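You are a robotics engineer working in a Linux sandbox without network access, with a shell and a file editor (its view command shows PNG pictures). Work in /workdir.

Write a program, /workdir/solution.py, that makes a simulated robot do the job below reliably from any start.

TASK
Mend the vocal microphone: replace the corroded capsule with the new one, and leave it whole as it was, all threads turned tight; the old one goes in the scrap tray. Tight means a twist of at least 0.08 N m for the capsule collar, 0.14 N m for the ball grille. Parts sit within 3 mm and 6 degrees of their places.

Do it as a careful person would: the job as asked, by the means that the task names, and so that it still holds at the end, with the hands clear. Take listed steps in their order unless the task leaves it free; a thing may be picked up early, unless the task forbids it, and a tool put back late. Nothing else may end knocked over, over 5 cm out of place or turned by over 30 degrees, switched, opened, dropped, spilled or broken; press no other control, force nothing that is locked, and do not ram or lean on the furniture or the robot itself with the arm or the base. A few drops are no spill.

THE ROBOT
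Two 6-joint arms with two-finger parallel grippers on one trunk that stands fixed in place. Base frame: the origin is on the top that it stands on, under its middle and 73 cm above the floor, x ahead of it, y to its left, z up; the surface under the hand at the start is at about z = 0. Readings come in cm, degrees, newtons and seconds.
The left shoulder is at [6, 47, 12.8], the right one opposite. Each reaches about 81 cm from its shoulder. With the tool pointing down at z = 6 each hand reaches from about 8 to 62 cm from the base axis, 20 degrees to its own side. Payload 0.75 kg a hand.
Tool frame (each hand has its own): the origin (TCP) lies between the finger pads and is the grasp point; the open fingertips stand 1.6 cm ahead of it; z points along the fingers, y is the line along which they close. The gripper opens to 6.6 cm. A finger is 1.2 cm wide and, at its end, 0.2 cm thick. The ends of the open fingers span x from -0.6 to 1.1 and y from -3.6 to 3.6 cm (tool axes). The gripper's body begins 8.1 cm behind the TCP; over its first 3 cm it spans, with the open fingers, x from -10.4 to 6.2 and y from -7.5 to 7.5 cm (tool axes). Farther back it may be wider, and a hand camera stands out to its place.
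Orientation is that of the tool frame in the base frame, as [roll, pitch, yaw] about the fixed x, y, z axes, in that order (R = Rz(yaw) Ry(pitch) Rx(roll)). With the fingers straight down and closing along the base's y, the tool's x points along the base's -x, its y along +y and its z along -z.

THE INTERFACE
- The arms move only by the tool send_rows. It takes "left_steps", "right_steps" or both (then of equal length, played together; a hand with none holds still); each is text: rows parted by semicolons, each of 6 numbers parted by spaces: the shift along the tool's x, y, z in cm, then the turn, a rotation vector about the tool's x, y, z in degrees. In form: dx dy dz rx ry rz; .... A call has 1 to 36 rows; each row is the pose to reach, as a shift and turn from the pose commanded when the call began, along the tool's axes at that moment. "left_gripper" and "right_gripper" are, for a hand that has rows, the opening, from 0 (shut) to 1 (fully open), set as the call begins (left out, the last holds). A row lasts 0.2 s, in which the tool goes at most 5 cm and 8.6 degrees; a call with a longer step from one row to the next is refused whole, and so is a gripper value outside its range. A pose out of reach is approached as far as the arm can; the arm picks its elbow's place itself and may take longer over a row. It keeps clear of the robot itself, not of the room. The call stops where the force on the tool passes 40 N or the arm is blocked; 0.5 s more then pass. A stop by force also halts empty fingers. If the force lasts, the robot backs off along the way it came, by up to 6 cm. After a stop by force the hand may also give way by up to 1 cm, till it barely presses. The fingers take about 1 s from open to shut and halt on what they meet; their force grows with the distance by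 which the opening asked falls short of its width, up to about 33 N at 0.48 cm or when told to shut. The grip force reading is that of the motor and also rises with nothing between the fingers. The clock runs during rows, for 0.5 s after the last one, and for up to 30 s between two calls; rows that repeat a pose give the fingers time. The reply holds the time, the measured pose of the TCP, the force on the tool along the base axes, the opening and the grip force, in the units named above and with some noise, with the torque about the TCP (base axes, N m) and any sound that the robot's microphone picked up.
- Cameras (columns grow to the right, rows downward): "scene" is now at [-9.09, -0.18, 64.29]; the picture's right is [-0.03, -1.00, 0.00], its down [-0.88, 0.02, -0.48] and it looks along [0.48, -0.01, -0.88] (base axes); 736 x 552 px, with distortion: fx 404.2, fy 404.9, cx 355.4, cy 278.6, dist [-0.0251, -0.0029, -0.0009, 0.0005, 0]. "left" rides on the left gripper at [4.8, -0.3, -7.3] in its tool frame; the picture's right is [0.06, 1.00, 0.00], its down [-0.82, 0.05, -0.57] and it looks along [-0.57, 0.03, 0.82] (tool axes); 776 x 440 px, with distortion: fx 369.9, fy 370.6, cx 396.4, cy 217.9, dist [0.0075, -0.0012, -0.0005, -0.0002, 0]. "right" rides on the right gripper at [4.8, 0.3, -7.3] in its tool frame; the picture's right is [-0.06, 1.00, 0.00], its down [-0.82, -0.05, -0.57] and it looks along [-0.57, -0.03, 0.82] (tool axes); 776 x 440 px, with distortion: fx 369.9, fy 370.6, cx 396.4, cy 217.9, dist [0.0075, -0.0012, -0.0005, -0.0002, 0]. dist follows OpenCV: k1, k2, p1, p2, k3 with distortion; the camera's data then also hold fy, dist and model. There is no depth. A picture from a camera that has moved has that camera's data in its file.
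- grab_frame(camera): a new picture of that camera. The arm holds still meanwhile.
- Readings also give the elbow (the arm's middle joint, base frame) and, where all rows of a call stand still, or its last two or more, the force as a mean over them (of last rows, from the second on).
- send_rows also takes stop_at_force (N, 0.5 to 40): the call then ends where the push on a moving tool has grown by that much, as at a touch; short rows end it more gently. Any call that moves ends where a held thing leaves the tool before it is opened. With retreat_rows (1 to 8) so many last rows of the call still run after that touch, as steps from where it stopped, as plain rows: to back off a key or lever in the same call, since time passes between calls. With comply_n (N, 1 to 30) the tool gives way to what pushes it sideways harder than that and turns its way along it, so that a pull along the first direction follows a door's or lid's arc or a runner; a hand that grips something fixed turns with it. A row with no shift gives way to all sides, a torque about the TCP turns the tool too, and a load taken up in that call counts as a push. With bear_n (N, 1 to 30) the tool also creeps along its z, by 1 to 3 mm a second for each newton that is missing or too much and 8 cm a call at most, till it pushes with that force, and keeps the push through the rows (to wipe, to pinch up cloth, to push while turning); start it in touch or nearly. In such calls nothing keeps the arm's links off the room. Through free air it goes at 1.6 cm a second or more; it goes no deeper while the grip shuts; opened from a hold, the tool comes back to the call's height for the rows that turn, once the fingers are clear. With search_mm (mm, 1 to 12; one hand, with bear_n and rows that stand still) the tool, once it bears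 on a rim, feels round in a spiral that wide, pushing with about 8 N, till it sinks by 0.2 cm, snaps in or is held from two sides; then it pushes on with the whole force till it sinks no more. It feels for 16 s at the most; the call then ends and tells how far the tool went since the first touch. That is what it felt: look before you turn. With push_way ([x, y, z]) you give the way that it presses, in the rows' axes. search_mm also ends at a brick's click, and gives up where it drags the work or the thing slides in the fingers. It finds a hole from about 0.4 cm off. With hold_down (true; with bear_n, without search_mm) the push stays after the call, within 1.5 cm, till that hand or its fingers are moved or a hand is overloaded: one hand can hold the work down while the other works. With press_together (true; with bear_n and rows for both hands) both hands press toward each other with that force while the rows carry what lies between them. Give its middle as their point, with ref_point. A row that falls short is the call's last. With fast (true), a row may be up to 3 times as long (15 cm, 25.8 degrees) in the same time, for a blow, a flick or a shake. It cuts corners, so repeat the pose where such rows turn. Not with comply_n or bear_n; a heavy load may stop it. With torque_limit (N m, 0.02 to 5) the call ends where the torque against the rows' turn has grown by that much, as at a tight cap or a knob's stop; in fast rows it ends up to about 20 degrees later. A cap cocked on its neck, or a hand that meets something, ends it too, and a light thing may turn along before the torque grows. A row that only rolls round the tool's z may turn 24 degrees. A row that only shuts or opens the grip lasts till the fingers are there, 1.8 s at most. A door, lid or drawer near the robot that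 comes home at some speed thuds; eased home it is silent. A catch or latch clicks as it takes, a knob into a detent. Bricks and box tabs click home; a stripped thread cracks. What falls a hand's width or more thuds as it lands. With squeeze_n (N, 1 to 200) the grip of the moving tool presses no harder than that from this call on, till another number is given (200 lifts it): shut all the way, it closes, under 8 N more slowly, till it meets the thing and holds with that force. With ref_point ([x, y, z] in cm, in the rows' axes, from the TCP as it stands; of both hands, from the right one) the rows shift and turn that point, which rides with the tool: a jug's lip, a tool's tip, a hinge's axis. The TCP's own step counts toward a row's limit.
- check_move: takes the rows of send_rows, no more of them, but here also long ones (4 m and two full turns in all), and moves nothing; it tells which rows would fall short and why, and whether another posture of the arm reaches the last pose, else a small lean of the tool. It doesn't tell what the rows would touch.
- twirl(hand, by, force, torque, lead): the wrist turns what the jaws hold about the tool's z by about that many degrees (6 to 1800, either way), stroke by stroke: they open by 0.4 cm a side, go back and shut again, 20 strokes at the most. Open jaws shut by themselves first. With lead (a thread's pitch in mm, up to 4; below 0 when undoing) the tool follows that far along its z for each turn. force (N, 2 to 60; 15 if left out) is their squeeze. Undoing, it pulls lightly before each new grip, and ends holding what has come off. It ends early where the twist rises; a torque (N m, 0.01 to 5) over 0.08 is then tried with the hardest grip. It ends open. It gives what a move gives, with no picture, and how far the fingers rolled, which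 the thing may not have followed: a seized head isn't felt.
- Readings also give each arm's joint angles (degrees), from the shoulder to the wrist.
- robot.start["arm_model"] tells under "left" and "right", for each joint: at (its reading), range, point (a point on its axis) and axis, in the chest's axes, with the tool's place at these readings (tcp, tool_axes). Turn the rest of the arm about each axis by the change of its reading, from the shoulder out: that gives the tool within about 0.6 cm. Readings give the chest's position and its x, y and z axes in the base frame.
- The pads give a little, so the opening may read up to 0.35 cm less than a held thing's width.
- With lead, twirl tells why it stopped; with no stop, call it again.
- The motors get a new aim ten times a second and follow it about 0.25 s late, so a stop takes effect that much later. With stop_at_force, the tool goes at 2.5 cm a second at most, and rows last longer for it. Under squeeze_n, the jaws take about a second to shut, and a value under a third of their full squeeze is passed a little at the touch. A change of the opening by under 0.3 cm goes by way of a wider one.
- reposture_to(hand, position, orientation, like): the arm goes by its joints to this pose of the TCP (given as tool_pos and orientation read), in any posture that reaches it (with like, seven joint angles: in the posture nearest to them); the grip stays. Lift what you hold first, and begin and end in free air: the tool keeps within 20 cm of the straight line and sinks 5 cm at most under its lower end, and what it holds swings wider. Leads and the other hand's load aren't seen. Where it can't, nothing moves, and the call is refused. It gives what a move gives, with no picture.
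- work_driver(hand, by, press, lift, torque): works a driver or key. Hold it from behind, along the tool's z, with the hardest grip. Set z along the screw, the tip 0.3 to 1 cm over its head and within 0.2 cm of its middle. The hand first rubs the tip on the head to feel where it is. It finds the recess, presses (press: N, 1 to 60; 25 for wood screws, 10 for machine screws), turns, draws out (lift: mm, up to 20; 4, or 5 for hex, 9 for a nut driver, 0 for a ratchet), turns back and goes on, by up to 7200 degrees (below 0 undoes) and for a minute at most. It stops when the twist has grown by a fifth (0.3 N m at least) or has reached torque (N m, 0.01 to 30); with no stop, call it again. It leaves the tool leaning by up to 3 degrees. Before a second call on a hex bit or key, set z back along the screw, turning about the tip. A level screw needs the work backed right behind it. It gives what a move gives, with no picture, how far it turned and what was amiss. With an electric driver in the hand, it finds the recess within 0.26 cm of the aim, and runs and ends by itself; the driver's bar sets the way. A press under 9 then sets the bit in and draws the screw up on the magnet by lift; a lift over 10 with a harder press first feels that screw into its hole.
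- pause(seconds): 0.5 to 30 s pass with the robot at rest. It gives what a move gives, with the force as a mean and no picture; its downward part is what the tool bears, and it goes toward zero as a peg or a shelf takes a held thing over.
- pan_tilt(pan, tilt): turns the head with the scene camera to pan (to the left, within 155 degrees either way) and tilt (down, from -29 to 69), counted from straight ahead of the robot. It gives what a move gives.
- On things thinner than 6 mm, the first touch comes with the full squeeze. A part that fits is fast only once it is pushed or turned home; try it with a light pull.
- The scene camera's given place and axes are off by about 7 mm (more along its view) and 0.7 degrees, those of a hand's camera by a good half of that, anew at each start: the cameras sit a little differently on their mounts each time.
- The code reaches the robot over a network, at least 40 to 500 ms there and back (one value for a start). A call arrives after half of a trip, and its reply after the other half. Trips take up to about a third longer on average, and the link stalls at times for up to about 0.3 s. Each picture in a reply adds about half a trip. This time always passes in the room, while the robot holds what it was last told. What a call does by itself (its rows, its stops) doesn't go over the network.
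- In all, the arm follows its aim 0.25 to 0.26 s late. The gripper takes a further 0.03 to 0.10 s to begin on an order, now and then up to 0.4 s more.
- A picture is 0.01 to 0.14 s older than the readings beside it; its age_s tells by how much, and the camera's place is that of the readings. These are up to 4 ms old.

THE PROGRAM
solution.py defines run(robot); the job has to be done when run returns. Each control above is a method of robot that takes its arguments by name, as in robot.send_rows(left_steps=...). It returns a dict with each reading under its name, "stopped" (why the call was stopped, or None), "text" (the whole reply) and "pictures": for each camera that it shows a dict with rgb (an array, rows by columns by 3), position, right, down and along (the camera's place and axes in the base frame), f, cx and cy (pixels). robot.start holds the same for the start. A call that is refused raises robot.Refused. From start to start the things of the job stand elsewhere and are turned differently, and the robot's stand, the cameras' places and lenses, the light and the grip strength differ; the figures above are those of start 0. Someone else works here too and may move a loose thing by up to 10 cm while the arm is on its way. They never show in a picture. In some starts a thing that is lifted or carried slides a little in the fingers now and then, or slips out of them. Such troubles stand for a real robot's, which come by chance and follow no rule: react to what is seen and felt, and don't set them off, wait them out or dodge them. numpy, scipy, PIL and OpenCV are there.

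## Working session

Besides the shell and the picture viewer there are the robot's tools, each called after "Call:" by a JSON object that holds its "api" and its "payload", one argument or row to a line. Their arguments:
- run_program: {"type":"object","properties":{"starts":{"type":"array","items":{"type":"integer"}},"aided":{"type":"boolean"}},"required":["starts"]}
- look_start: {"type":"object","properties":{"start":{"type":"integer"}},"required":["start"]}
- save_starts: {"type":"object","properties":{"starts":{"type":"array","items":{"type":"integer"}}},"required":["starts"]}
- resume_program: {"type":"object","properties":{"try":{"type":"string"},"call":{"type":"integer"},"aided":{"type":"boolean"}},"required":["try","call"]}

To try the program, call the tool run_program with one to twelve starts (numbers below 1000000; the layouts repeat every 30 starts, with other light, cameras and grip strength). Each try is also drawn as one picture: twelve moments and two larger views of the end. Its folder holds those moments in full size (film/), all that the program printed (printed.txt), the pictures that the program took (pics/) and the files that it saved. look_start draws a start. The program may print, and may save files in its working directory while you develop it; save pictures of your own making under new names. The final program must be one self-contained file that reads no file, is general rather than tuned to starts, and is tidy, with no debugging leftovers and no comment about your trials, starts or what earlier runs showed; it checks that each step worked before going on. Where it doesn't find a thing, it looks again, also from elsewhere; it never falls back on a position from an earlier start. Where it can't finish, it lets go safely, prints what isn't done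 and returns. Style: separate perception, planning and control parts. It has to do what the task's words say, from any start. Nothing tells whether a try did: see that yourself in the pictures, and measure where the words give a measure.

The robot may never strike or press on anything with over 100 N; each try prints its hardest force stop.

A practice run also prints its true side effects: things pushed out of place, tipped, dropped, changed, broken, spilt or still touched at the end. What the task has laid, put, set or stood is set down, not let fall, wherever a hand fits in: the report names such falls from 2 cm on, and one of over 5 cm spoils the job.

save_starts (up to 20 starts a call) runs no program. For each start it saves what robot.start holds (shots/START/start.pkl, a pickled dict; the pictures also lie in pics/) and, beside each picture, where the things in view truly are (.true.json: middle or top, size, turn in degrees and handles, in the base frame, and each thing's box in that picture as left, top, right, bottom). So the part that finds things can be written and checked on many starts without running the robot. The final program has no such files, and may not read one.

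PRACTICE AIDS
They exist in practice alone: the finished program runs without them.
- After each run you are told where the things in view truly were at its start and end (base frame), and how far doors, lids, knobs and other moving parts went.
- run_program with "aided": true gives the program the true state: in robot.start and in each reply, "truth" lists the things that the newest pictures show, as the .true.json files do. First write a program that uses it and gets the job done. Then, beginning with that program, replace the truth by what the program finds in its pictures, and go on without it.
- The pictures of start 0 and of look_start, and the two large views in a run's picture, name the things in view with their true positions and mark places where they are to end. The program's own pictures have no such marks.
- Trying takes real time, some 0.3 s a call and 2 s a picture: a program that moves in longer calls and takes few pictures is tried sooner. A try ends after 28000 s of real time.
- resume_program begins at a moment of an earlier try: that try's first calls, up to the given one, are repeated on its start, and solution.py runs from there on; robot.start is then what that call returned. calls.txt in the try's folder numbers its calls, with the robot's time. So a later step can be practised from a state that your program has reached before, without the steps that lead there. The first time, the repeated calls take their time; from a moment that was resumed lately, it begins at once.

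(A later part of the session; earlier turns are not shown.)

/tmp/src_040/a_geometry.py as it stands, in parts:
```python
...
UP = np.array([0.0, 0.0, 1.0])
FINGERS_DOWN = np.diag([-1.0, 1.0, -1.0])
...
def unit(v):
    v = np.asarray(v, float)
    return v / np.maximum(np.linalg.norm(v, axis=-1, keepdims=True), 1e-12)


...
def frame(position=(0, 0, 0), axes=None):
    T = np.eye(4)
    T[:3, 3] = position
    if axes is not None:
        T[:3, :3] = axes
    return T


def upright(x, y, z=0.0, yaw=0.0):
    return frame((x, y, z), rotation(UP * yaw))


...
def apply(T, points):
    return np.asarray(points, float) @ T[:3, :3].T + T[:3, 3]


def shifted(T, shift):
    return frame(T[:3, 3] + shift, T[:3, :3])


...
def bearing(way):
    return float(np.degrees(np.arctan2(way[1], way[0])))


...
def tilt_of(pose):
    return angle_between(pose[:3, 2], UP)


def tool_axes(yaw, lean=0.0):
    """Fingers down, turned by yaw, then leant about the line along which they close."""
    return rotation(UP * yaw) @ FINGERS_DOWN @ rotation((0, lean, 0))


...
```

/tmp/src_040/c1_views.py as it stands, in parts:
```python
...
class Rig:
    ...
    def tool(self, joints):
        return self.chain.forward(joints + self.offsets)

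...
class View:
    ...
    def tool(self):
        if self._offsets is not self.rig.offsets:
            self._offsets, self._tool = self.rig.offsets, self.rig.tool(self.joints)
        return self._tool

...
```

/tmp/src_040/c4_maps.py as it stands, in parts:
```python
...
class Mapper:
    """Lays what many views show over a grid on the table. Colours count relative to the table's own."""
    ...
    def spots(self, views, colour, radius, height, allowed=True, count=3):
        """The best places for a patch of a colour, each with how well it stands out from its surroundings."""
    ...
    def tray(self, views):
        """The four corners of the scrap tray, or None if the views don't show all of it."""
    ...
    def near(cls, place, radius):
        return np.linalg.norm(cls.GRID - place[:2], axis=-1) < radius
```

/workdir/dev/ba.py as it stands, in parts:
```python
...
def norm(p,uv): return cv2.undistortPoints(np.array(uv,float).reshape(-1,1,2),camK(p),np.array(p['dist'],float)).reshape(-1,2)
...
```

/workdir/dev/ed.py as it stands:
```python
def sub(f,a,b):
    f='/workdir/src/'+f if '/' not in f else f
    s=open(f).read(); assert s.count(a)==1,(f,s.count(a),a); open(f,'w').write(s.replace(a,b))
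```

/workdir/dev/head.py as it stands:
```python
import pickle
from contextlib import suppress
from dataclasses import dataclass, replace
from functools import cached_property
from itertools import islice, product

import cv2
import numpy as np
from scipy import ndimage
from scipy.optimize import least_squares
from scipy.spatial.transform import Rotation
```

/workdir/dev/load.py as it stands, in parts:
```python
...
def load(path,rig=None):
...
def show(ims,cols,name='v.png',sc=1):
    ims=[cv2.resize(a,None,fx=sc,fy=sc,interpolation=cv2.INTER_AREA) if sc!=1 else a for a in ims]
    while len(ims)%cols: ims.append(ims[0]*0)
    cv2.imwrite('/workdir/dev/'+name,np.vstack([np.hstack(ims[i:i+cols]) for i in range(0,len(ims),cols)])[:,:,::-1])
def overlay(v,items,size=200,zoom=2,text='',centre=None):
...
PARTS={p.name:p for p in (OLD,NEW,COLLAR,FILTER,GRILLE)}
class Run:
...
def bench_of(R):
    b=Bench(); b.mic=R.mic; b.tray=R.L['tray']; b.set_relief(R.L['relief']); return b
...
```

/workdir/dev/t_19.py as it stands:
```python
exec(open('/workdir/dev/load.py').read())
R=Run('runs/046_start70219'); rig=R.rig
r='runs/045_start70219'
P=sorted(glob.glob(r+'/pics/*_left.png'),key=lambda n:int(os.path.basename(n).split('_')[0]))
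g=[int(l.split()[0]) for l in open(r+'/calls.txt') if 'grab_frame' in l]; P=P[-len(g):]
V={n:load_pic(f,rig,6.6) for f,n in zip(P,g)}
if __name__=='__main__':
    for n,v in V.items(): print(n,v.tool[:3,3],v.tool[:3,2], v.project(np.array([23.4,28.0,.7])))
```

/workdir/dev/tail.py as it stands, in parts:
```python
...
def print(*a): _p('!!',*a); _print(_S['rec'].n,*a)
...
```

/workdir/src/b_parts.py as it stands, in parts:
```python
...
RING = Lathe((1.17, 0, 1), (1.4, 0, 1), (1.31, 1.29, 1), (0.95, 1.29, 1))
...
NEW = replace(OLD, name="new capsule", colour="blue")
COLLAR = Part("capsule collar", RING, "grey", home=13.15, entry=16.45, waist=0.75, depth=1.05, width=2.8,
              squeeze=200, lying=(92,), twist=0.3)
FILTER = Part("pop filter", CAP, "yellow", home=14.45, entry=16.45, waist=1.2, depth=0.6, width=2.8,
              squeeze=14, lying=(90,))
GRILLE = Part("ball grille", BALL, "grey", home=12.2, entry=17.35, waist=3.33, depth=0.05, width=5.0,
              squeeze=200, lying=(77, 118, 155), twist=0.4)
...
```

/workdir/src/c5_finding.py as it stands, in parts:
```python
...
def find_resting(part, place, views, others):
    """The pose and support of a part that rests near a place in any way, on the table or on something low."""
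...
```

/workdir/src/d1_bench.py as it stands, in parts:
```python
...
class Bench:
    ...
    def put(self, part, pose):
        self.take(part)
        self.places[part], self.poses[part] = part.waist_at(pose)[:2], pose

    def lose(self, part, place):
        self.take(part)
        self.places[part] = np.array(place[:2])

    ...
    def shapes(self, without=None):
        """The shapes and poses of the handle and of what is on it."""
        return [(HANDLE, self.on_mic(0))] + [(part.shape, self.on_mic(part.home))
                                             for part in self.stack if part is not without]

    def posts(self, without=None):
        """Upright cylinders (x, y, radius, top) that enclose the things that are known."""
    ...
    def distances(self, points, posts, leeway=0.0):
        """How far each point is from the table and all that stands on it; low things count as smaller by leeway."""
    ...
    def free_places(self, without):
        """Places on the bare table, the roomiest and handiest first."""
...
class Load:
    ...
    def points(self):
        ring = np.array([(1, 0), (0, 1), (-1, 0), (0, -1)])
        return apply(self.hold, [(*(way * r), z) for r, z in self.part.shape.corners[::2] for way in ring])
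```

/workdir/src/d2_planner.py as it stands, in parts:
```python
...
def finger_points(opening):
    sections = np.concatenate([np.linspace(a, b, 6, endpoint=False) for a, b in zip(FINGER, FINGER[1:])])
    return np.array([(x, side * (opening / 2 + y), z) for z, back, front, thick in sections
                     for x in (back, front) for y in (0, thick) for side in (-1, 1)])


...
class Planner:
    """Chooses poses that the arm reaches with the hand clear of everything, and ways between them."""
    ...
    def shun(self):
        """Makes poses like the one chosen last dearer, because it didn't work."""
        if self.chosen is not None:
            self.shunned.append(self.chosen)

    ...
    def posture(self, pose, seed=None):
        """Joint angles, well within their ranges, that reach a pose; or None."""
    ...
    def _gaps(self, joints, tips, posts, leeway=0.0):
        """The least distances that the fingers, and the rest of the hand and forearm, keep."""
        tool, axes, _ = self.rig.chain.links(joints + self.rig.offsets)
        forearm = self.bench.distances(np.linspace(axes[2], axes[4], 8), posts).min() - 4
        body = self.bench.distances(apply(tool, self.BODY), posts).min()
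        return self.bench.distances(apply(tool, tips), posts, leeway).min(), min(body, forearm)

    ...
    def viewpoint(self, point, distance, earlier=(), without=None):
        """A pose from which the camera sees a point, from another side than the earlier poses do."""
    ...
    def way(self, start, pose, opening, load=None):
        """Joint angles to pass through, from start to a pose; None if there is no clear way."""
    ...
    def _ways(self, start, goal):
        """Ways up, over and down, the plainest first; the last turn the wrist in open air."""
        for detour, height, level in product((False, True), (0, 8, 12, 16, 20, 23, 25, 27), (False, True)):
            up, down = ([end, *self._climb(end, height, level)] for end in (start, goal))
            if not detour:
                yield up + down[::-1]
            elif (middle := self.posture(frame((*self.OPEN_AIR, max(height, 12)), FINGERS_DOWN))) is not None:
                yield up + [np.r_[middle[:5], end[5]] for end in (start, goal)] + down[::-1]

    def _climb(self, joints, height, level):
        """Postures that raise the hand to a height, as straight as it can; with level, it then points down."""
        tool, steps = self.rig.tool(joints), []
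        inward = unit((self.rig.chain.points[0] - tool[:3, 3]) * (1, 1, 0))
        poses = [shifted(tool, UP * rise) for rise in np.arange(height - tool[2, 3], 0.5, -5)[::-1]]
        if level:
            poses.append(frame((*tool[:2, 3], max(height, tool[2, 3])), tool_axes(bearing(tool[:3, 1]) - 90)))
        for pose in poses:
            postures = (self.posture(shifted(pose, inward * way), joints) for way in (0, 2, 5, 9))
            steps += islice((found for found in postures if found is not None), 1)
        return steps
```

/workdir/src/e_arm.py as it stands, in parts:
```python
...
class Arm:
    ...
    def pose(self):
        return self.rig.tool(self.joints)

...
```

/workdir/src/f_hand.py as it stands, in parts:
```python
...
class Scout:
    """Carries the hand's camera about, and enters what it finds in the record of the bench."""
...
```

View /workdir/dev/v.png

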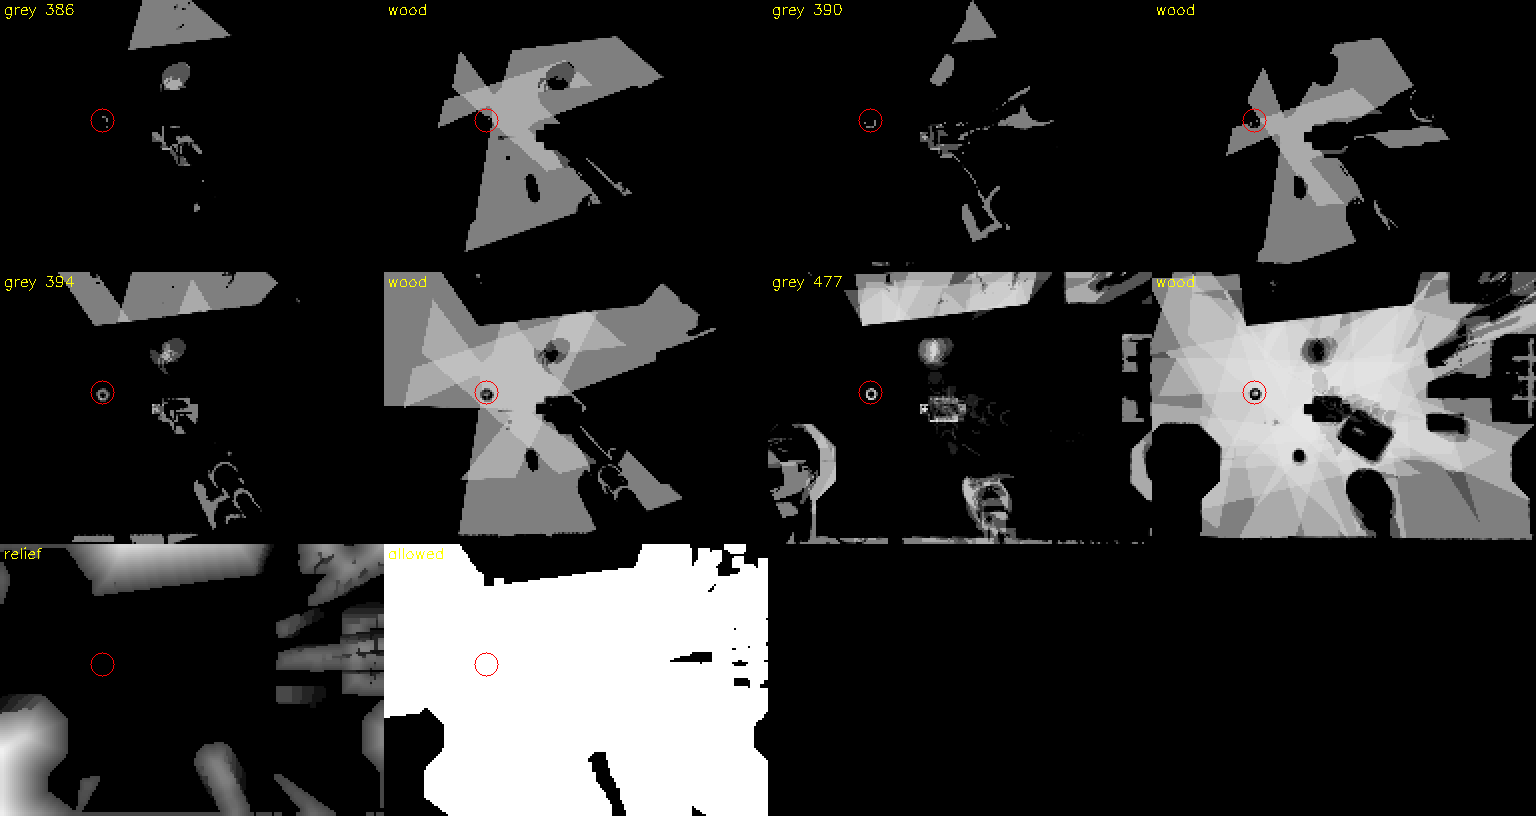

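View /workdir/dev/v2.png

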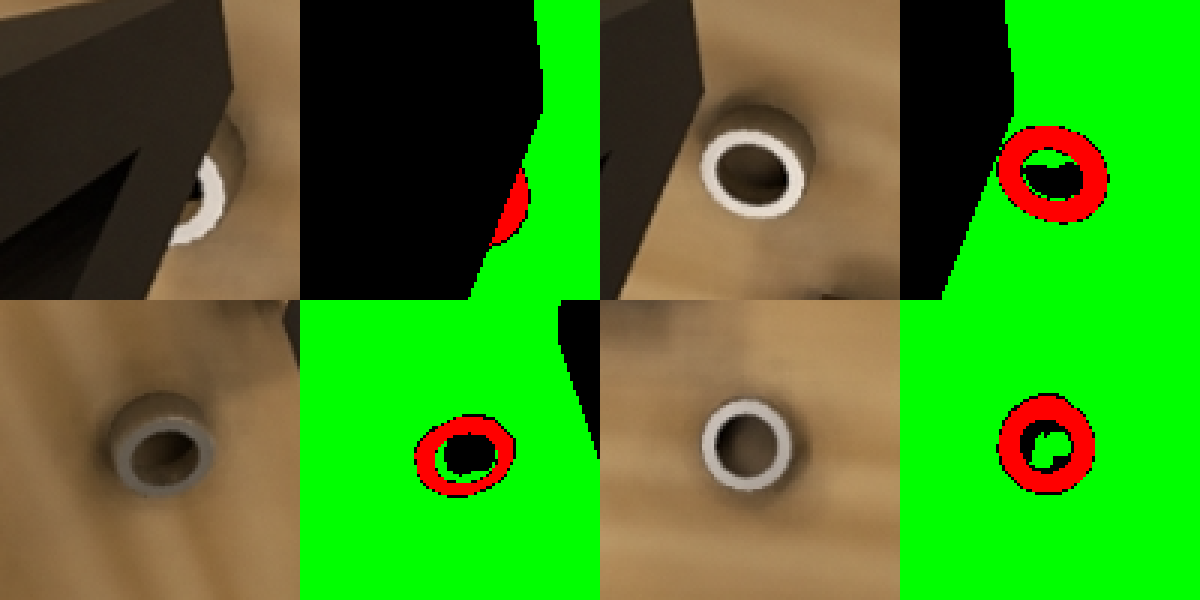

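```bash
cd /workdir; cat > dev/t_19c.py <<'E'
__name__='x'
exec(open('/workdir/dev/t_19.py').read())
sv=[V[n] for n in V if n<=22]
M=Mapper(sv); b=bench_of(R); b.stack=[NEW]
ims=[]
for s,pl in (((404,407),(19,5.5)),((400,402),(19.5,14.5)),((544,546),(-13.5,19)),((548,550),(-13.5,12)),((394,396,398),(23.4,28)),((477,479,481),(23.4,28))):
    vs=[V[n] for n in s]
    sp=M.spots(vs,'grey',1.4,0.7,M.near(np.array(pl),9),3); print(s,sp)
    for p,_ in sp[:2] if pl[1]!=28 else [(np.array(pl),0)]:
        t=time.time(); pose,sup=find_resting(COLLAR,p,vs,b.shapes()); print(p,pose[:3,3],tilt_of(pose),sup,time.time()-t)
        ims+=[overlay(v,[(RING,pose,b.shapes())],150,2,'%d %.2f'%(n,sup)) for n,v in zip(s[:2],vs)]
show(ims,5,'v.png')
E
python3 dev/t_19c.py
```

```text
(404, 407) [(array([22. , 12.5]), 0.2350989729166031), (array([17. ,  7.5]), 0.15571895241737366), (array([13.5,  0. ]), 0.04202878475189209)]
[22.  12.5] [21.68 12.16  1.69] 180.0 0.2575758498193029 0.9124422073364258
[17.   7.5] [18.    6.37  0.7 ] 76.51063026429026 0.5318972384121657 2.926231622695923
(400, 402) [(array([19.5, 14.5]), 0.17736317217350006), (array([16.5, 11. ]), 0.1630064696073532), (array([18.,  6.]), 0.11313343793153763)]
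[19.5 14.5] [19.5  14.39  0.99] 95.84203402986464 0.37821062141227985 2.705796241760254
[16.5 11. ] [16.39 10.65  2.25] 89.85230208463477 0.4101962183586455 2.2575998306274414
(544, 546) [(array([-14. ,  14.5]), 0.26834702491760254), (array([-14.,  21.]), 0.2654895782470703), (array([-14. ,  25.5]), 0.22577320039272308)]
[-14.   14.5] [-13.78  14.78   2.3 ] 89.84042899794781 0.2701132049890498 2.8859152793884277
[-14.  21.] [-13.94  23.15   1.83] 90.1164395602417 0.4786992761618029 2.3243892192840576
(548, 550) [(array([-14. ,   5.5]), 0.29007846117019653), (array([-14. ,   9.5]), 0.26548153162002563), (array([-14. ,  16.5]), 0.1543039083480835)]
[-14.    5.5] [-14.12   6.35   1.7 ] 114.24758219725678 0.3541917747772056 2.233706474304199
[-14.    9.5] [-14.17  10.7    1.57] 114.36227128672061 0.3788973261922505 2.279374599456787
(394, 396, 398) [(array([23., 28.]), 0.17920078337192535)]
[23.4 28. ] [23.09 27.86 -0.02] 0.0 0.7504309096604438 2.471907377243042
(477, 479, 481) [(array([23., 28.]), 0.19207899272441864)]
[23.4 28. ] [23.13 27.85 -0.06] 0.0 0.7612570468429564 2.0100929737091064
```

View /workdir/dev/v.png

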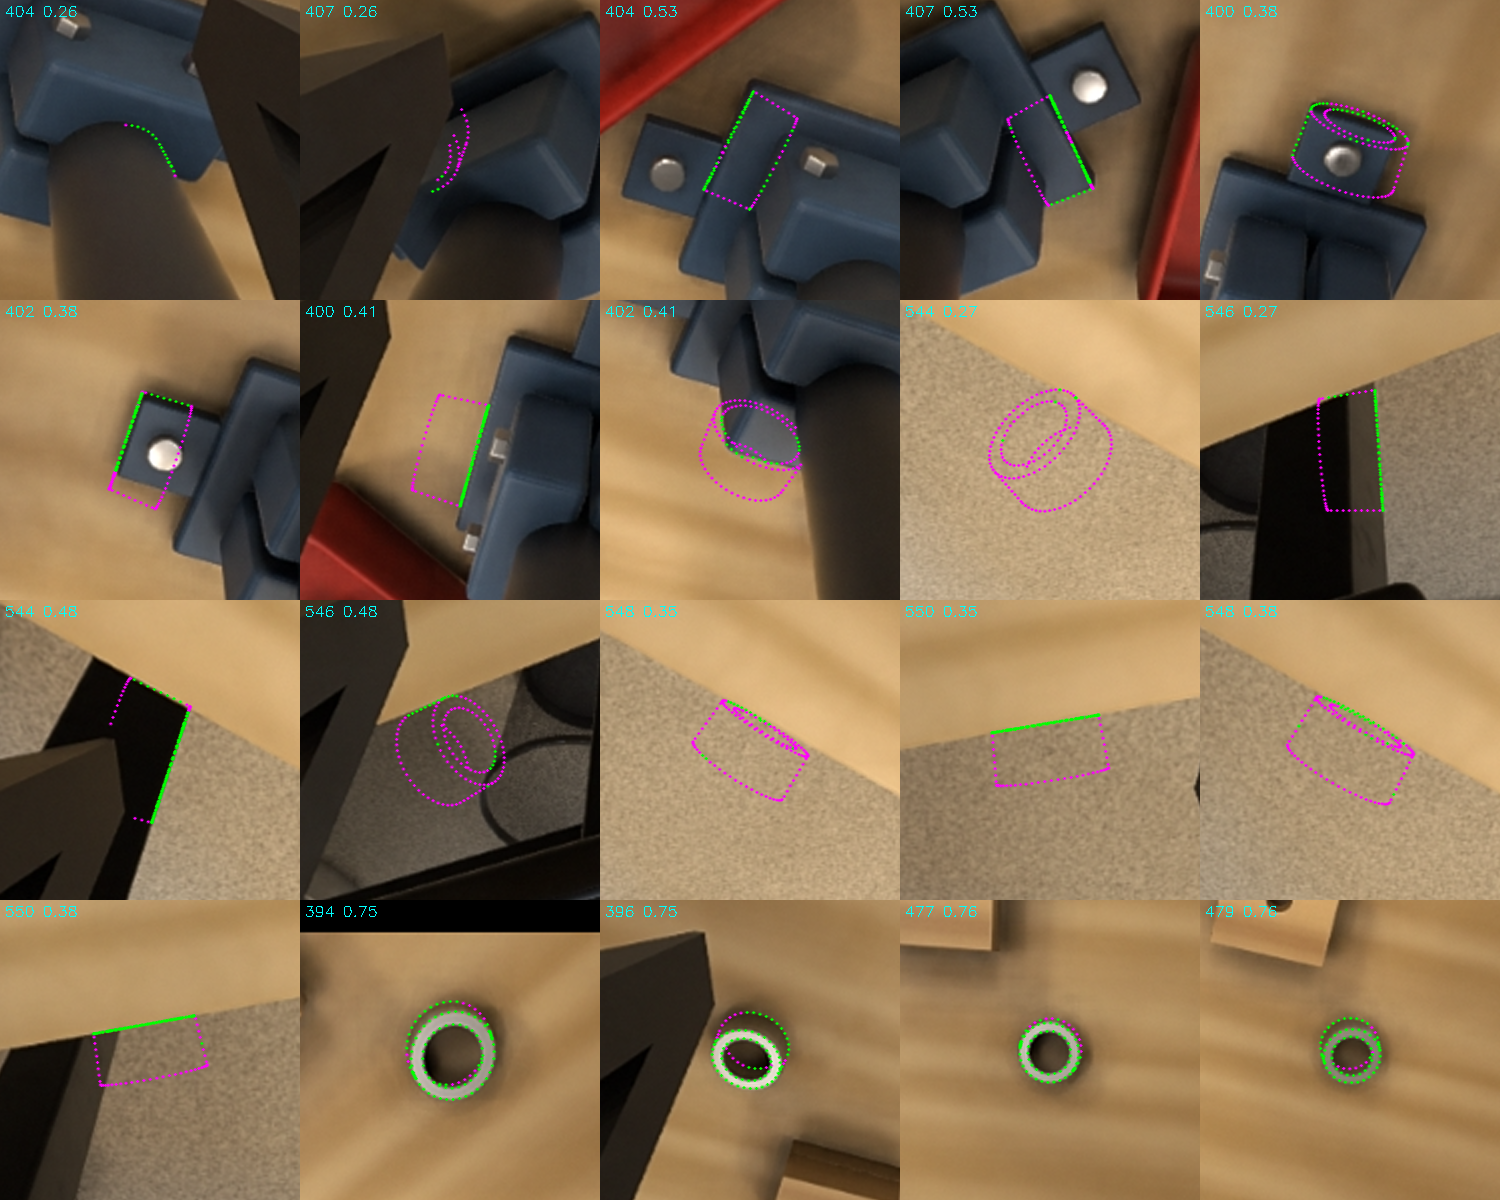

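```bash
cd /workdir; cat > dev/t_sup.py <<'E'
exec(open('/workdir/dev/load.py').read())
rows=[]
for f in sorted(glob.glob('runs/*/log.pkl')):
    try: L=pickle.load(open(f,'rb'))
    except Exception as e: continue
    for x in L.get('fits',[]):
        if x['kind']=='find_resting' and x['true'] is not None:
            p=PARTS[x['part']]; e=np.linalg.norm(apply(x['pose'],UP*p.shape.height/2)-x['true'][0])
            rows.append((x['part'],f.split('/')[1],x['call'],x['support'],e,tilt_of(x['pose']),x['true'][1],x['true'][0]))
for p in PARTS:
    t=sorted(r[3] for r in rows if r[0]==p and r[4]<0.7); f=sorted(r[3] for r in rows if r[0]==p and r[4]>=0.7)
    print(p,len(t),'true',np.array(t[:25]),'\n   false',np.array(f))
for r in rows:
    if r[4]<0.7 and r[3]<0.6 or r[4]>=0.7 and r[3]>0.35: print(r[0],r[1],r[2],'sup %.2f err %.2f tilt %.0f/%s'%r[3:7],r[7])
E
python3 dev/t_sup.py
cat > dev/t_19d.py <<'E'
__name__='x'
exec(open('/workdir/dev/t_19.py').read())
b=bench_of(R); b.stack=[NEW]; b.lumps=[np.array([16.5,23])]
b.put(GRILLE,upright(32,13,0)); b.put(FILTER,upright(8,17,0))
Pl=Planner(rig,b)
for n in (544,546,548,550):
    q=V[n].joints; print(n,q,Pl._gaps(q,finger_points(6.6),b.posts()))
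    print([Pl.way(q,frame(at,tool_axes(h,l)),6.6) is not None for at,h,l in Scout.SWEEP])
q=V[550].joints
for h in (8,12,16,20,23,25,27):
    c=Pl._climb(q,h,False); print(h,[(rig.tool(j)[:3,3],np.round(Pl._gaps(j,finger_points(6.6),b.posts()),1)) for j in c])
E
python3 dev/t_19d.py
```

```text
corroded capsule 0 true [] 
   false []
new capsule 101 true [0.48 0.51 0.53 0.54 0.55 0.56 0.56 0.56 0.56 0.56 0.56 0.56 0.56 0.56 0.56 0.56 0.56 0.56 0.56 0.56 0.57 0.57 0.57 0.57 0.57] 
   false [0.53 0.55 0.57 0.57 0.66]
capsule collar 34 true [0.54 0.55 0.56 0.56 0.56 0.56 0.56 0.57 0.57 0.57 0.57 0.57 0.57 0.57 0.57 0.57 0.57 0.57 0.57 0.57 0.57 0.57 0.57 0.58 0.58] 
   false [0.25 0.26 0.32 0.35 0.35 0.36 0.36 0.36 0.37 0.38 0.38 0.38 0.38 0.39 0.39 0.4  0.4  0.4  0.41 0.41 0.41 0.42 0.42 0.42 0.42 0.42 0.43 0.44 0.44 0.45 0.45]
pop filter 6 true [0.52 0.54 0.63 0.64 0.74 0.79] 
   false [0.68]
ball grille 4 true [0.42 0.43 0.45 0.45] 
   false [0.14 0.15 0.16 0.17 0.17 0.18 0.18 0.19 0.2  0.2  0.2  0.21 0.22 0.23 0.23 0.24 0.24 0.24 0.25 0.25 0.26 0.27 0.27 0.28 0.28 0.29 0.32 0.37]
new capsule 029_start3 330 sup 0.66 err 0.72 tilt 0/0 [26.65  1.76  2.  ]
pop filter 029_start3 554 sup 0.68 err 0.82 tilt 0/0 [23.06 26.63  1.5 ]
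new capsule 030_start17 34 sup 0.54 err 0.46 tilt 96/94 [ 8.87 12.68  1.  ]
new capsule 030_start17 1956 sup 0.57 err 1.16 tilt 93/95 [25.29 31.07  1.  ]
new capsule 030_start17 2283 sup 0.53 err 1.16 tilt 95/95 [24.49 30.58  1.  ]
new capsule 030_start17 2483 sup 0.55 err 1.10 tilt 95/95 [24.88 28.57  1.  ]
new capsule 031_start17 34 sup 0.56 err 0.44 tilt 96/94 [ 8.88 12.68  1.  ]
new capsule 031_start17 398 sup 0.57 err 1.06 tilt 96/95 [22.19 30.29  1.  ]
new capsule 032_start2 435 sup 0.59 err 0.33 tilt 96/95 [22.86  7.11  1.  ]
ball grille 032_start2 856 sup 0.37 err 0.88 tilt 65/115 [21.27 20.5   2.7 ]
capsule collar 032_start4 310 sup 0.57 err 0.08 tilt 90/90 [ 8.31 21.5   1.4 ]
new capsule 032_start4 410 sup 0.56 err 0.07 tilt 95/95 [ 2.41 18.7   1.  ]
capsule collar 032_start4 514 sup 0.57 err 0.07 tilt 91/90 [ 8.31 21.5   1.4 ]
capsule collar 032_start4 521 sup 0.57 err 0.07 tilt 91/90 [ 8.31 21.5   1.4 ]
capsule collar 032_start4 528 sup 0.58 err 0.07 tilt 91/90 [ 8.31 21.5   1.4 ]
capsule collar 032_start4 535 sup 0.57 err 0.08 tilt 91/90 [ 8.31 21.5   1.4 ]
capsule collar 032_start4 542 sup 0.58 err 0.06 tilt 91/90 [ 8.31 21.5   1.4 ]
capsule collar 032_start4 549 sup 0.56 err 0.07 tilt 91/90 [ 8.31 21.5   1.4 ]
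capsule collar 032_start4 556 sup 0.57 err 0.09 tilt 91/90 [ 8.31 21.5   1.4 ]
capsule collar 032_start4 563 sup 0.59 err 0.07 tilt 91/90 [ 8.31 21.5   1.4 ]
capsule collar 032_start4 570 sup 0.57 err 0.08 tilt 91/90 [ 8.31 21.5   1.4 ]
capsule collar 032_start4 577 sup 0.57 err 0.08 tilt 91/90 [ 8.31 21.5   1.4 ]
capsule collar 032_start4 584 sup 0.57 err 0.08 tilt 91/90 [ 8.31 21.5   1.4 ]
capsule collar 032_start4 591 sup 0.56 err 0.08 tilt 91/90 [ 8.31 21.5   1.4 ]
capsule collar 032_start4 598 sup 0.57 err 0.07 tilt 90/90 [ 8.31 21.5   1.4 ]
capsule collar 032_start4 605 sup 0.57 err 0.08 tilt 91/90 [ 8.31 21.5   1.4 ]
capsule collar 032_start4 612 sup 0.57 err 0.09 tilt 91/90 [ 8.31 21.5   1.4 ]
capsule collar 032_start4 619 sup 0.57 err 0.06 tilt 91/90 [ 8.31 21.5   1.4 ]
capsule collar 032_start4 626 sup 0.56 err 0.09 tilt 91/90 [ 8.31 21.5   1.4 ]
capsule collar 032_start4 633 sup 0.56 err 0.09 tilt 91/90 [ 8.31 21.5   1.4 ]
capsule collar 032_start4 640 sup 0.57 err 0.08 tilt 91/90 [ 8.31 21.5   1.4 ]
capsule collar 032_start4 647 sup 0.58 err 0.07 tilt 91/90 [ 8.31 21.5   1.4 ]
capsule collar 032_start4 654 sup 0.57 err 0.07 tilt 91/90 [ 8.31 21.5   1.4 ]
capsule collar 032_start4 661 sup 0.57 err 0.08 tilt 91/90 [ 8.31 21.5   1.4 ]
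capsule collar 032_start4 668 sup 0.56 err 0.08 tilt 91/90 [ 8.31 21.5   1.4 ]
capsule collar 032_start4 675 sup 0.55 err 0.08 tilt 91/90 [ 8.31 21.5   1.4 ]
capsule collar 032_start4 682 sup 0.57 err 0.08 tilt 91/90 [ 8.31 21.5   1.4 ]
new capsule 032_start6 475 sup 0.57 err 0.40 tilt 93/95 [41.96 -8.44  1.  ]
new capsule 032_start6 482 sup 0.58 err 0.43 tilt 93/95 [41.96 -8.44  1.  ]
new capsule 032_start6 489 sup 0.56 err 0.42 tilt 93/95 [41.96 -8.44  1.  ]
new capsule 032_start6 496 sup 0.57 err 0.40 tilt 93/95 [41.96 -8.44  1.  ]
new capsule 032_start6 503 sup 0.57 err 0.41 tilt 93/95 [41.96 -8.44  1.  ]
new capsule 032_start6 510 sup 0.56 err 0.40 tilt 94/95 [41.96 -8.44  1.  ]
new capsule 032_start6 517 sup 0.56 err 0.37 tilt 93/95 [41.96 -8.44  1.  ]
new capsule 032_start6 524 sup 0.57 err 0.40 tilt 93/95 [41.96 -8.44  1.  ]
new capsule 032_start6 531 sup 0.58 err 0.38 tilt 93/95 [41.96 -8.44  1.  ]
new capsule 032_start6 538 sup 0.59 err 0.37 tilt 93/95 [41.96 -8.44  1.  ]
new capsule 032_start6 545 sup 0.57 err 0.38 tilt 93/95 [41.96 -8.44  1.  ]
new capsule 032_start6 552 sup 0.57 err 0.39 tilt 93/95 [41.96 -8.44  1.  ]
new capsule 032_start6 559 sup 0.59 err 0.43 tilt 93/95 [41.96 -8.44  1.  ]
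new capsule 032_start6 566 sup 0.57 err 0.40 tilt 93/95 [41.96 -8.44  1.  ]
new capsule 032_start6 573 sup 0.48 err 0.40 tilt 93/95 [41.96 -8.44  1.  ]
new capsule 032_start6 580 sup 0.59 err 0.39 tilt 93/95 [41.96 -8.44  1.  ]
new capsule 032_start6 587 sup 0.57 err 0.41 tilt 93/95 [41.96 -8.44  1.  ]
new capsule 032_start6 594 sup 0.59 err 0.39 tilt 93/95 [41.96 -8.44  1.  ]
new capsule 032_start6 601 sup 0.59 err 0.38 tilt 93/95 [41.96 -8.44  1.  ]
new capsule 032_start6 608 sup 0.56 err 0.41 tilt 93/95 [41.96 -8.44  1.  ]
new capsule 032_start6 615 sup 0.57 err 0.41 tilt 93/95 [41.96 -8.44  1.  ]
new capsule 032_start6 622 sup 0.56 err 0.40 tilt 93/95 [41.96 -8.44  1.  ]
new capsule 032_start6 629 sup 0.59 err 0.41 tilt 93/95 [41.96 -8.44  1.  ]
new capsule 032_start6 636 sup 0.59 err 0.40 tilt 93/95 [41.96 -8.44  1.  ]
new capsule 032_start6 643 sup 0.57 err 0.38 tilt 93/95 [41.96 -8.44  1.  ]
pop filter 032_start7 165 sup 0.54 err 0.18 tilt 91/90 [23.24  1.56  1.4 ]
new capsule 032_start7 422 sup 0.57 err 0.18 tilt 93/95 [17.38  6.34  1.  ]
new capsule 032_start7 447 sup 0.58 err 0.19 tilt 93/95 [17.38  6.34  1.  ]
new capsule 032_start7 497 sup 0.58 err 0.17 tilt 93/95 [17.38  6.34  1.  ]
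capsule collar 032_start7 663 sup 0.40 err 13.18 tilt 85/180 [33.77 -7.36  0.7 ]
capsule collar 032_start7 671 sup 0.42 err 14.95 tilt 77/180 [33.77 -7.36  0.7 ]
capsule collar 032_start7 679 sup 0.44 err 15.13 tilt 83/180 [33.77 -7.36  0.7 ]
capsule collar 032_start7 688 sup 0.44 err 15.12 tilt 84/180 [33.77 -7.36  0.7 ]
capsule collar 032_start7 697 sup 0.38 err 13.90 tilt 83/180 [33.77 -7.36  0.7 ]
capsule collar 032_start7 721 sup 0.43 err 13.18 tilt 87/180 [33.77 -7.36  0.7 ]
capsule collar 032_start7 729 sup 0.41 err 14.31 tilt 77/180 [33.77 -7.36  0.7 ]
capsule collar 032_start7 737 sup 0.38 err 15.95 tilt 106/180 [33.77 -7.36  0.7 ]
capsule collar 032_start7 766 sup 0.42 err 28.40 tilt 74/180 [33.77 -7.36  0.7 ]
capsule collar 032_start7 773 sup 0.36 err 29.72 tilt 87/180 [33.77 -7.36  0.7 ]
capsule collar 032_start7 787 sup 0.38 err 28.65 tilt 112/180 [33.77 -7.36  0.7 ]
capsule collar 032_start7 801 sup 0.36 err 27.48 tilt 92/180 [33.77 -7.36  0.7 ]
capsule collar 032_start7 815 sup 0.40 err 28.36 tilt 86/180 [33.77 -7.36  0.7 ]
capsule collar 032_start7 829 sup 0.41 err 29.62 tilt 95/180 [33.77 -7.36  0.7 ]
capsule collar 032_start7 843 sup 0.41 err 28.51 tilt 93/180 [33.77 -7.36  0.7 ]
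capsule collar 032_start7 857 sup 0.40 err 27.38 tilt 88/180 [33.77 -7.36  0.7 ]
capsule collar 032_start7 871 sup 0.36 err 28.33 tilt 112/180 [33.77 -7.36  0.7 ]
capsule collar 032_start7 885 sup 0.39 err 27.40 tilt 89/180 [33.77 -7.36  0.7 ]
capsule collar 032_start7 899 sup 0.39 err 28.37 tilt 87/180 [33.77 -7.36  0.7 ]
capsule collar 034_start4 531 sup 0.58 err 0.08 tilt 91/90 [ 8.31 21.5   1.4 ]
capsule collar 034_start4 555 sup 0.59 err 0.07 tilt 90/90 [ 8.31 21.5   1.4 ]
capsule collar 034_start4 579 sup 0.54 err 0.06 tilt 91/90 [ 8.31 21.5   1.4 ]
new capsule 035_start6 475 sup 0.57 err 0.40 tilt 93/95 [41.96 -8.44  1.  ]
new capsule 035_start6 482 sup 0.57 err 0.37 tilt 93/95 [41.96 -8.44  1.  ]
new capsule 035_start6 489 sup 0.57 err 0.39 tilt 93/95 [41.96 -8.44  1.  ]
new capsule 035_start6 496 sup 0.58 err 0.39 tilt 93/95 [41.96 -8.44  1.  ]
new capsule 035_start6 503 sup 0.58 err 0.41 tilt 93/95 [41.96 -8.44  1.  ]
new capsule 035_start6 510 sup 0.56 err 0.39 tilt 93/95 [41.96 -8.44  1.  ]
new capsule 035_start6 517 sup 0.56 err 0.41 tilt 93/95 [41.96 -8.44  1.  ]
new capsule 035_start6 524 sup 0.59 err 0.36 tilt 93/95 [41.96 -8.44  1.  ]
new capsule 035_start6 531 sup 0.58 err 0.41 tilt 93/95 [41.96 -8.44  1.  ]
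new capsule 035_start6 538 sup 0.58 err 0.38 tilt 93/95 [41.96 -8.44  1.  ]
new capsule 035_start6 545 sup 0.51 err 0.37 tilt 93/95 [41.96 -8.44  1.  ]
new capsule 035_start6 552 sup 0.56 err 0.44 tilt 94/95 [41.96 -8.44  1.  ]
new capsule 035_start6 559 sup 0.58 err 0.39 tilt 93/95 [41.96 -8.44  1.  ]
new capsule 035_start6 566 sup 0.57 err 0.41 tilt 94/95 [41.96 -8.44  1.  ]
new capsule 035_start6 573 sup 0.57 err 0.39 tilt 93/95 [41.96 -8.44  1.  ]
new capsule 035_start6 580 sup 0.55 err 0.41 tilt 93/95 [41.96 -8.44  1.  ]
new capsule 035_start6 587 sup 0.58 err 0.39 tilt 93/95 [41.96 -8.44  1.  ]
new capsule 035_start6 594 sup 0.58 err 0.38 tilt 94/95 [41.96 -8.44  1.  ]
new capsule 035_start6 601 sup 0.58 err 0.38 tilt 94/95 [41.96 -8.44  1.  ]
new capsule 035_start6 608 sup 0.56 err 0.44 tilt 93/95 [41.96 -8.44  1.  ]
new capsule 035_start6 615 sup 0.56 err 0.37 tilt 93/95 [41.96 -8.44  1.  ]
new capsule 035_start6 622 sup 0.56 err 0.38 tilt 93/95 [41.96 -8.44  1.  ]
new capsule 035_start6 629 sup 0.59 err 0.43 tilt 93/95 [41.96 -8.44  1.  ]
new capsule 035_start6 636 sup 0.56 err 0.38 tilt 94/95 [41.96 -8.44  1.  ]
new capsule 035_start6 643 sup 0.58 err 0.42 tilt 93/95 [41.96 -8.44  1.  ]
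new capsule 035_start6 650 sup 0.56 err 0.38 tilt 93/95 [41.96 -8.44  1.  ]
new capsule 035_start6 657 sup 0.59 err 0.37 tilt 93/95 [41.96 -8.44  1.  ]
new capsule 035_start6 664 sup 0.58 err 0.39 tilt 93/95 [41.96 -8.44  1.  ]
new capsule 035_start6 671 sup 0.58 err 0.40 tilt 93/95 [41.96 -8.44  1.  ]
capsule collar 039_start7 656 sup 0.45 err 15.39 tilt 87/180 [33.77 -7.36  0.7 ]
capsule collar 039_start7 666 sup 0.45 err 29.29 tilt 83/180 [33.77 -7.36  0.7 ]
capsule collar 039_start7 674 sup 0.37 err 12.87 tilt 116/180 [33.77 -7.36  0.7 ]
capsule collar 039_start7 704 sup 0.42 err 29.75 tilt 89/180 [33.77 -7.36  0.7 ]
capsule collar 039_start7 739 sup 0.42 err 29.75 tilt 89/180 [33.77 -7.36  0.7 ]
capsule collar 039_start7 746 sup 0.42 err 30.34 tilt 107/180 [33.77 -7.36  0.7 ]
capsule collar 039_start7 765 sup 0.38 err 30.26 tilt 87/180 [33.77 -7.36  0.7 ]
pop filter 039_start7 995 sup 0.52 err 0.12 tilt 91/90 [23.13  4.56  1.4 ]
ball grille 039_start7 1122 sup 0.42 err 0.28 tilt 0/0 [31.18 12.72  2.9 ]
ball grille 039_start7 1132 sup 0.43 err 0.27 tilt 0/0 [31.18 12.72  2.9 ]
ball grille 039_start7 1162 sup 0.45 err 0.29 tilt 0/0 [31.18 12.72  2.9 ]
ball grille 039_start7 1196 sup 0.45 err 0.25 tilt 0/0 [31.18 12.72  2.9 ]
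new capsule 040_start319 325 sup 0.53 err 0.14 tilt 95/95 [20.68 27.63  1.  ]
544 [114.51  -8.58 128.11   7.12  51.5  -40.95] (np.float64(2.669153414430036), np.float64(7.490107864810398))
[True, True, True, True, True, True, True, True, True, True, True]
546 [107.44   7.79 107.17  11.13  68.31 251.7 ] (np.float64(2.9081345958735456), np.float64(5.0940890799824246))
[True, True, True, True, True, True, True, True, True, True, True]
548 [108.6    4.33 111.5    8.48  55.42 -47.56] (np.float64(2.750711454989127), np.float64(3.9595911929658794))
[True, True, True, True, True, True, True, True, True, True, True]
550 [111.82  15.61  92.42  -0.99  72.24 275.78] (np.float64(3.4055997822489443), np.float64(3.460776294598797))
[False, False, False, False, False, False, False, False, False, False, False]
8 []
12 []
16 []
20 []
23 []
25 []
27 []
```

```bash
cd /workdir; cp -r src dev/src_041; cat dev/ed.py; cat > dev/t_stuck.py <<'E'
exec(open('/workdir/dev/load.py').read())
rng=np.random.default_rng(int(sys.argv[1])); n=bad=0
for path in sys.argv[2:]:
    R=Run('runs/'+path); b=bench_of(R); b.stack=[NEW]; Pl=Planner(R.rig,b)
    if not n: print(R.rig.chain.limits.T)
    for p in (GRILLE,FILTER): b.put(p,upright(*b.free_places(p)[0],0))
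    air=frame((*Pl.OPEN_AIR,25),FINGERS_DOWN); q=Pl.posture(air)
    for k in range(25):
        pl=rng.uniform((-13,-15),(42,45))
        if b.distances(np.array([[*pl,2.5]]),b.posts())[0]<1.5: continue
        b.lose(COLLAR,pl); tools=[]
        for j in range(3):
            t=Pl.viewpoint(np.r_[pl,1.5],19,tools,COLLAR)
            w=None if t is None else Pl.way(q,t,6.6)
            if w is None: Pl.shun(); continue
            tools.append(t); q=w[-1]+rng.uniform(-.6,.6,6); n+=1
            if Pl.way(q,air,6.6) is None: bad+=1; print('stuck',path,pl,q,R.rig.tool(q)[:3,3],Pl._gaps(q,finger_points(6.6),b.posts())); q=Pl.posture(air)
print(n,bad)
E
(time python3 dev/t_stuck.py 0 046_start70219 040_start310 040_start311 040_start312) > /tmp/s0 2>&1 &
(time python3 dev/t_stuck.py 1 040_start313 040_start314 040_start318 040_start319) > /tmp/s1 2>&1; wait; cat /tmp/s0 /tmp/s1
```

```text
def sub(f,a,b):
    f='/workdir/src/'+f if '/' not in f else f
    s=open(f).read(); assert s.count(a)==1,(f,s.count(a),a); open(f,'w').write(s.replace(a,b))
[[-175. -104.    2. -175. -105. -175.]
 [ 175.   70.  178.  175.  126.  175.]]
187 0

real	1m40.378s
user	1m39.135s
sys	0m0.100s
[[-175. -104.    2. -175. -105. -175.]
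 [ 175.   70.  178.  175.  126.  175.]]
stuck 040_start314 [-8.38  3.76] [110.08  15.25  93.54  -2.14  71.3   21.47] [-8.27  7.5  10.72] (np.float64(2.655450095999994), np.float64(2.5774019013357616))
stuck 040_start319 [-9.55  7.3 ] [111.59   9.01 101.35  -0.95  68.72  -9.62] [-8.37 10.81 11.07] (np.float64(3.042405898979084), np.float64(3.09118297011731))
176 2

real	1m35.879s
user	1m34.992s
sys	0m0.104s
```

```bash
cd /workdir; cat > /tmp/e1.py <<'E'
exec(open('/workdir/dev/ed.py').read())
sub('d2_planner.py','''        """Ways up, over and down, the plainest first; the last turn the wrist in open air."""
        for detour, height, level in product((False, True), (0, 8, 12, 16, 20, 23, 25, 27), (False, True)):
            up, down = ([end, *self._climb(end, height, level)] for end in (start, goal))
            if not detour:
                yield up + down[::-1]
''','''        """Ways up, over and down, the plainest first. Later ones turn the wrist in open air,
        and the last begin by drawing the hand in toward the shoulder."""
        detours = ((False, 0), (True, 0), (True, 10))
        for (detour, draw), height, level in product(detours, (0, 8, 12, 16, 20, 23, 25, 27), (False, True)):
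            up, down = [start, *self._climb(start, height, level, draw)], [goal, *self._climb(goal, height, level)]
            if not detour:
                yield up + down[::-1]
''')
sub('d2_planner.py','''    def _climb(self, joints, height, level):
        """Postures that raise the hand to a height, as straight as it can; with level, it then points down."""
        tool, steps = self.rig.tool(joints), []
        inward = unit((self.rig.chain.points[0] - tool[:3, 3]) * (1, 1, 0))
        poses = [shifted(tool, UP * rise) for rise in np.arange(height - tool[2, 3], 0.5, -5)[::-1]]
        if level:
''','''    def _climb(self, joints, height, level, draw=0):
        """Postures that raise the hand to a height, as straight as it can, and then draw it in by so much.
        With level, it points down at last."""
        tool, steps = self.rig.tool(joints), []
        inward = unit((self.rig.chain.points[0] - tool[:3, 3]) * (1, 1, 0))
        poses = [shifted(tool, UP * rise) for rise in np.arange(height - tool[2, 3], 0.5, -5)[::-1]]
        if draw:
            tool = shifted([tool, *poses][-1], inward * draw)
            poses.append(tool)
        if level:
''')
E
python3 /tmp/e1.py
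sed -i 's/pl=rng.uniform((-13,-15),(42,45))/pl=rng.uniform((-13,-10),(12,22)) if k%4 else rng.uniform((-13,-15),(42,45))/' dev/t_stuck.py
(time python3 dev/t_stuck.py 0 046_start70219 040_start310 040_start311 040_start312) > /tmp/s0 2>&1 &
(time python3 dev/t_stuck.py 1 040_start313 040_start314 040_start318 040_start319) > /tmp/s1 2>&1; wait; cat /tmp/s0 /tmp/s1
```

```text
[[-175. -104.    2. -175. -105. -175.]
 [ 175.   70.  178.  175.  126.  175.]]
156 0

real	2m26.418s
user	2m24.639s
sys	0m0.134s
[[-175. -104.    2. -175. -105. -175.]
 [ 175.   70.  178.  175.  126.  175.]]
stuck 040_start313 [ 7.89 -0.98] [  87.48   35.21   63.13   -0.43   81.89 -166.97] [ 8.35 -4.29  9.55] (np.float64(0.992256043567302), np.float64(1.080510310169025))
165 1

real	2m52.183s
user	2m51.188s
sys	0m0.148s
```

```bash
cd /workdir; cp dev/src_041/d2_planner.py src/; cat > /tmp/e1.py <<'E'
exec(open('/workdir/dev/ed.py').read())
sub('d2_planner.py','''        """Ways up, over and down, the plainest first; the last turn the wrist in open air."""
        for detour, height, level in product((False, True), (0, 8, 12, 16, 20, 23, 25, 27), (False, True)):
            up, down = ([end, *self._climb(end, height, level)] for end in (start, goal))
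            if not detour:
                yield up + down[::-1]
''','''        """Ways up, over and down, the plainest first. Later ones turn the wrist in open air,
        and the last begin with a step to the left or ahead, out of a corner."""
        kinds = ((False, None), (True, None), (True, (0, 10, 0)), (True, (10, 0, 0)))
        for (detour, aside), height, level in product(kinds, (0, 8, 12, 16, 20, 23, 25, 27), (False, True)):
            up, down = [start, *self._climb(start, height, level, aside)], [goal, *self._climb(goal, height, level)]
            if not detour:
                yield up + down[::-1]
''')
sub('d2_planner.py','''    def _climb(self, joints, height, level):
        """Postures that raise the hand to a height, as straight as it can; with level, it then points down."""
        tool, steps = self.rig.tool(joints), []
        inward = unit((self.rig.chain.points[0] - tool[:3, 3]) * (1, 1, 0))
        poses = [shifted(tool, UP * rise) for rise in np.arange(height - tool[2, 3], 0.5, -5)[::-1]]
        if level:
''','''    def _climb(self, joints, height, level, aside=None):
        """Postures that raise the hand to a height, as straight as it can, and then take it aside.
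        With level, it points down at last."""
        tool, steps = self.rig.tool(joints), []
        inward = unit((self.rig.chain.points[0] - tool[:3, 3]) * (1, 1, 0))
        poses = [shifted(tool, UP * rise) for rise in np.arange(height - tool[2, 3], 0.5, -5)[::-1]]
        if aside:
            tool = shifted([tool, *poses][-1], aside)
            poses.append(tool)
        if level:
''')
E
python3 /tmp/e1.py; grep -n "def shifted" -A4 src/a_geometry.py
(time python3 dev/t_stuck.py 2 046_start70219 040_start310 040_start311 040_start312 040_start323 040_start324) > /tmp/s0 2>&1 &
(time python3 dev/t_stuck.py 1 040_start313 040_start314 040_start318 040_start319 040_start326) > /tmp/s1 2>&1; wait; cat /tmp/s0 /tmp/s1
```

```text
55:def shifted(T, shift):
56-    return frame(T[:3, 3] + shift, T[:3, :3])
57-
58-
59-def nudge(step):
[[-175. -104.    2. -175. -105. -175.]
 [ 175.   70.  178.  175.  126.  175.]]
222 0

real	5m16.538s
user	5m13.416s
sys	0m0.175s
[[-175. -104.    2. -175. -105. -175.]
 [ 175.   70.  178.  175.  126.  175.]]
stuck 040_start313 [ 7.89 -0.98] [  87.48   35.21   63.13   -0.43   81.89 -166.97] [ 8.35 -4.29  9.55] (np.float64(0.992256043567302), np.float64(1.080510310169025))
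200 1

real	4m53.808s
user	4m51.813s
sys	0m0.097s
```

```bash
cd /workdir; cat > /tmp/t.py <<'E'
exec(open('/workdir/dev/load.py').read())
R=Run('runs/040_start313'); b=bench_of(R); b.stack=[NEW]; Pl=Planner(R.rig,b)
for p in (GRILLE,FILTER): b.put(p,upright(*b.free_places(p)[0],0))
b.lose(COLLAR,np.array([7.89,-.98])); print(b.mic,b.tray.mean(0))
q=np.array([87.48,35.21,63.13,-0.43,81.89,-166.97]); t=R.rig.tool(q); print(t,bearing(t[:3,1])-90)
tips,posts=finger_points(6.6),b.posts()
for h in (0,16,25):
  for aside in (None,(10,0,0),(0,10,0)):
    print(h,aside,[(R.rig.tool(j)[:3,3],np.round(Pl._gaps(j,tips,posts),1),round(j[5])) for j in Pl._climb(q,h,False,aside)])
E
python3 /tmp/t.py
```

```text
[19.22  0.  ] [ 18.26 -12.54]
[[ 0.25 -0.97  0.    8.36]
 [-0.97 -0.25  0.02 -4.29]
 [-0.02 -0.01 -1.    9.55]
 [ 0.    0.    0.    1.  ]] -255.77863165438944
0 None []
0 (10, 0, 0) []
0 (0, 10, 0) [(array([8.36, 5.71, 9.55]), array([ 1. , -0.7]), -167)]
16 None [(array([ 8.36, -4.29, 11.  ]), array([1. , 1.1]), -167), (array([ 8.36, -4.29, 16.  ]), array([1. , 1.1]), -167)]
16 (10, 0, 0) [(array([ 8.36, -4.29, 11.  ]), array([1. , 1.1]), -167), (array([ 8.36, -4.29, 16.  ]), array([1. , 1.1]), -167)]
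16 (0, 10, 0) [(array([ 8.36, -4.29, 11.  ]), array([1. , 1.1]), -167), (array([ 8.36, -4.29, 16.  ]), array([1. , 1.1]), -167), (array([ 8.36,  5.71, 16.  ]), array([ 1. , -0.7]), -168)]
25 None [(array([ 8.36, -4.29, 15.  ]), array([1. , 1.1]), -167), (array([ 8.36, -4.29, 20.  ]), array([1. , 1.1]), -167), (array([ 8.27, -2.29, 25.  ]), array([-0.4, -0.6]), -167)]
25 (10, 0, 0) [(array([ 8.36, -4.29, 15.  ]), array([1. , 1.1]), -167), (array([ 8.36, -4.29, 20.  ]), array([1. , 1.1]), -167), (array([ 8.27, -2.29, 25.  ]), array([-0.4, -0.6]), -167)]
25 (0, 10, 0) [(array([ 8.36, -4.29, 15.  ]), array([1. , 1.1]), -167), (array([ 8.36, -4.29, 20.  ]), array([1. , 1.1]), -167), (array([ 8.27, -2.29, 25.  ]), array([-0.4, -0.6]), -167), (array([ 8.36,  5.71, 25.  ]), array([ 1. , -0.7]), -168)]
```

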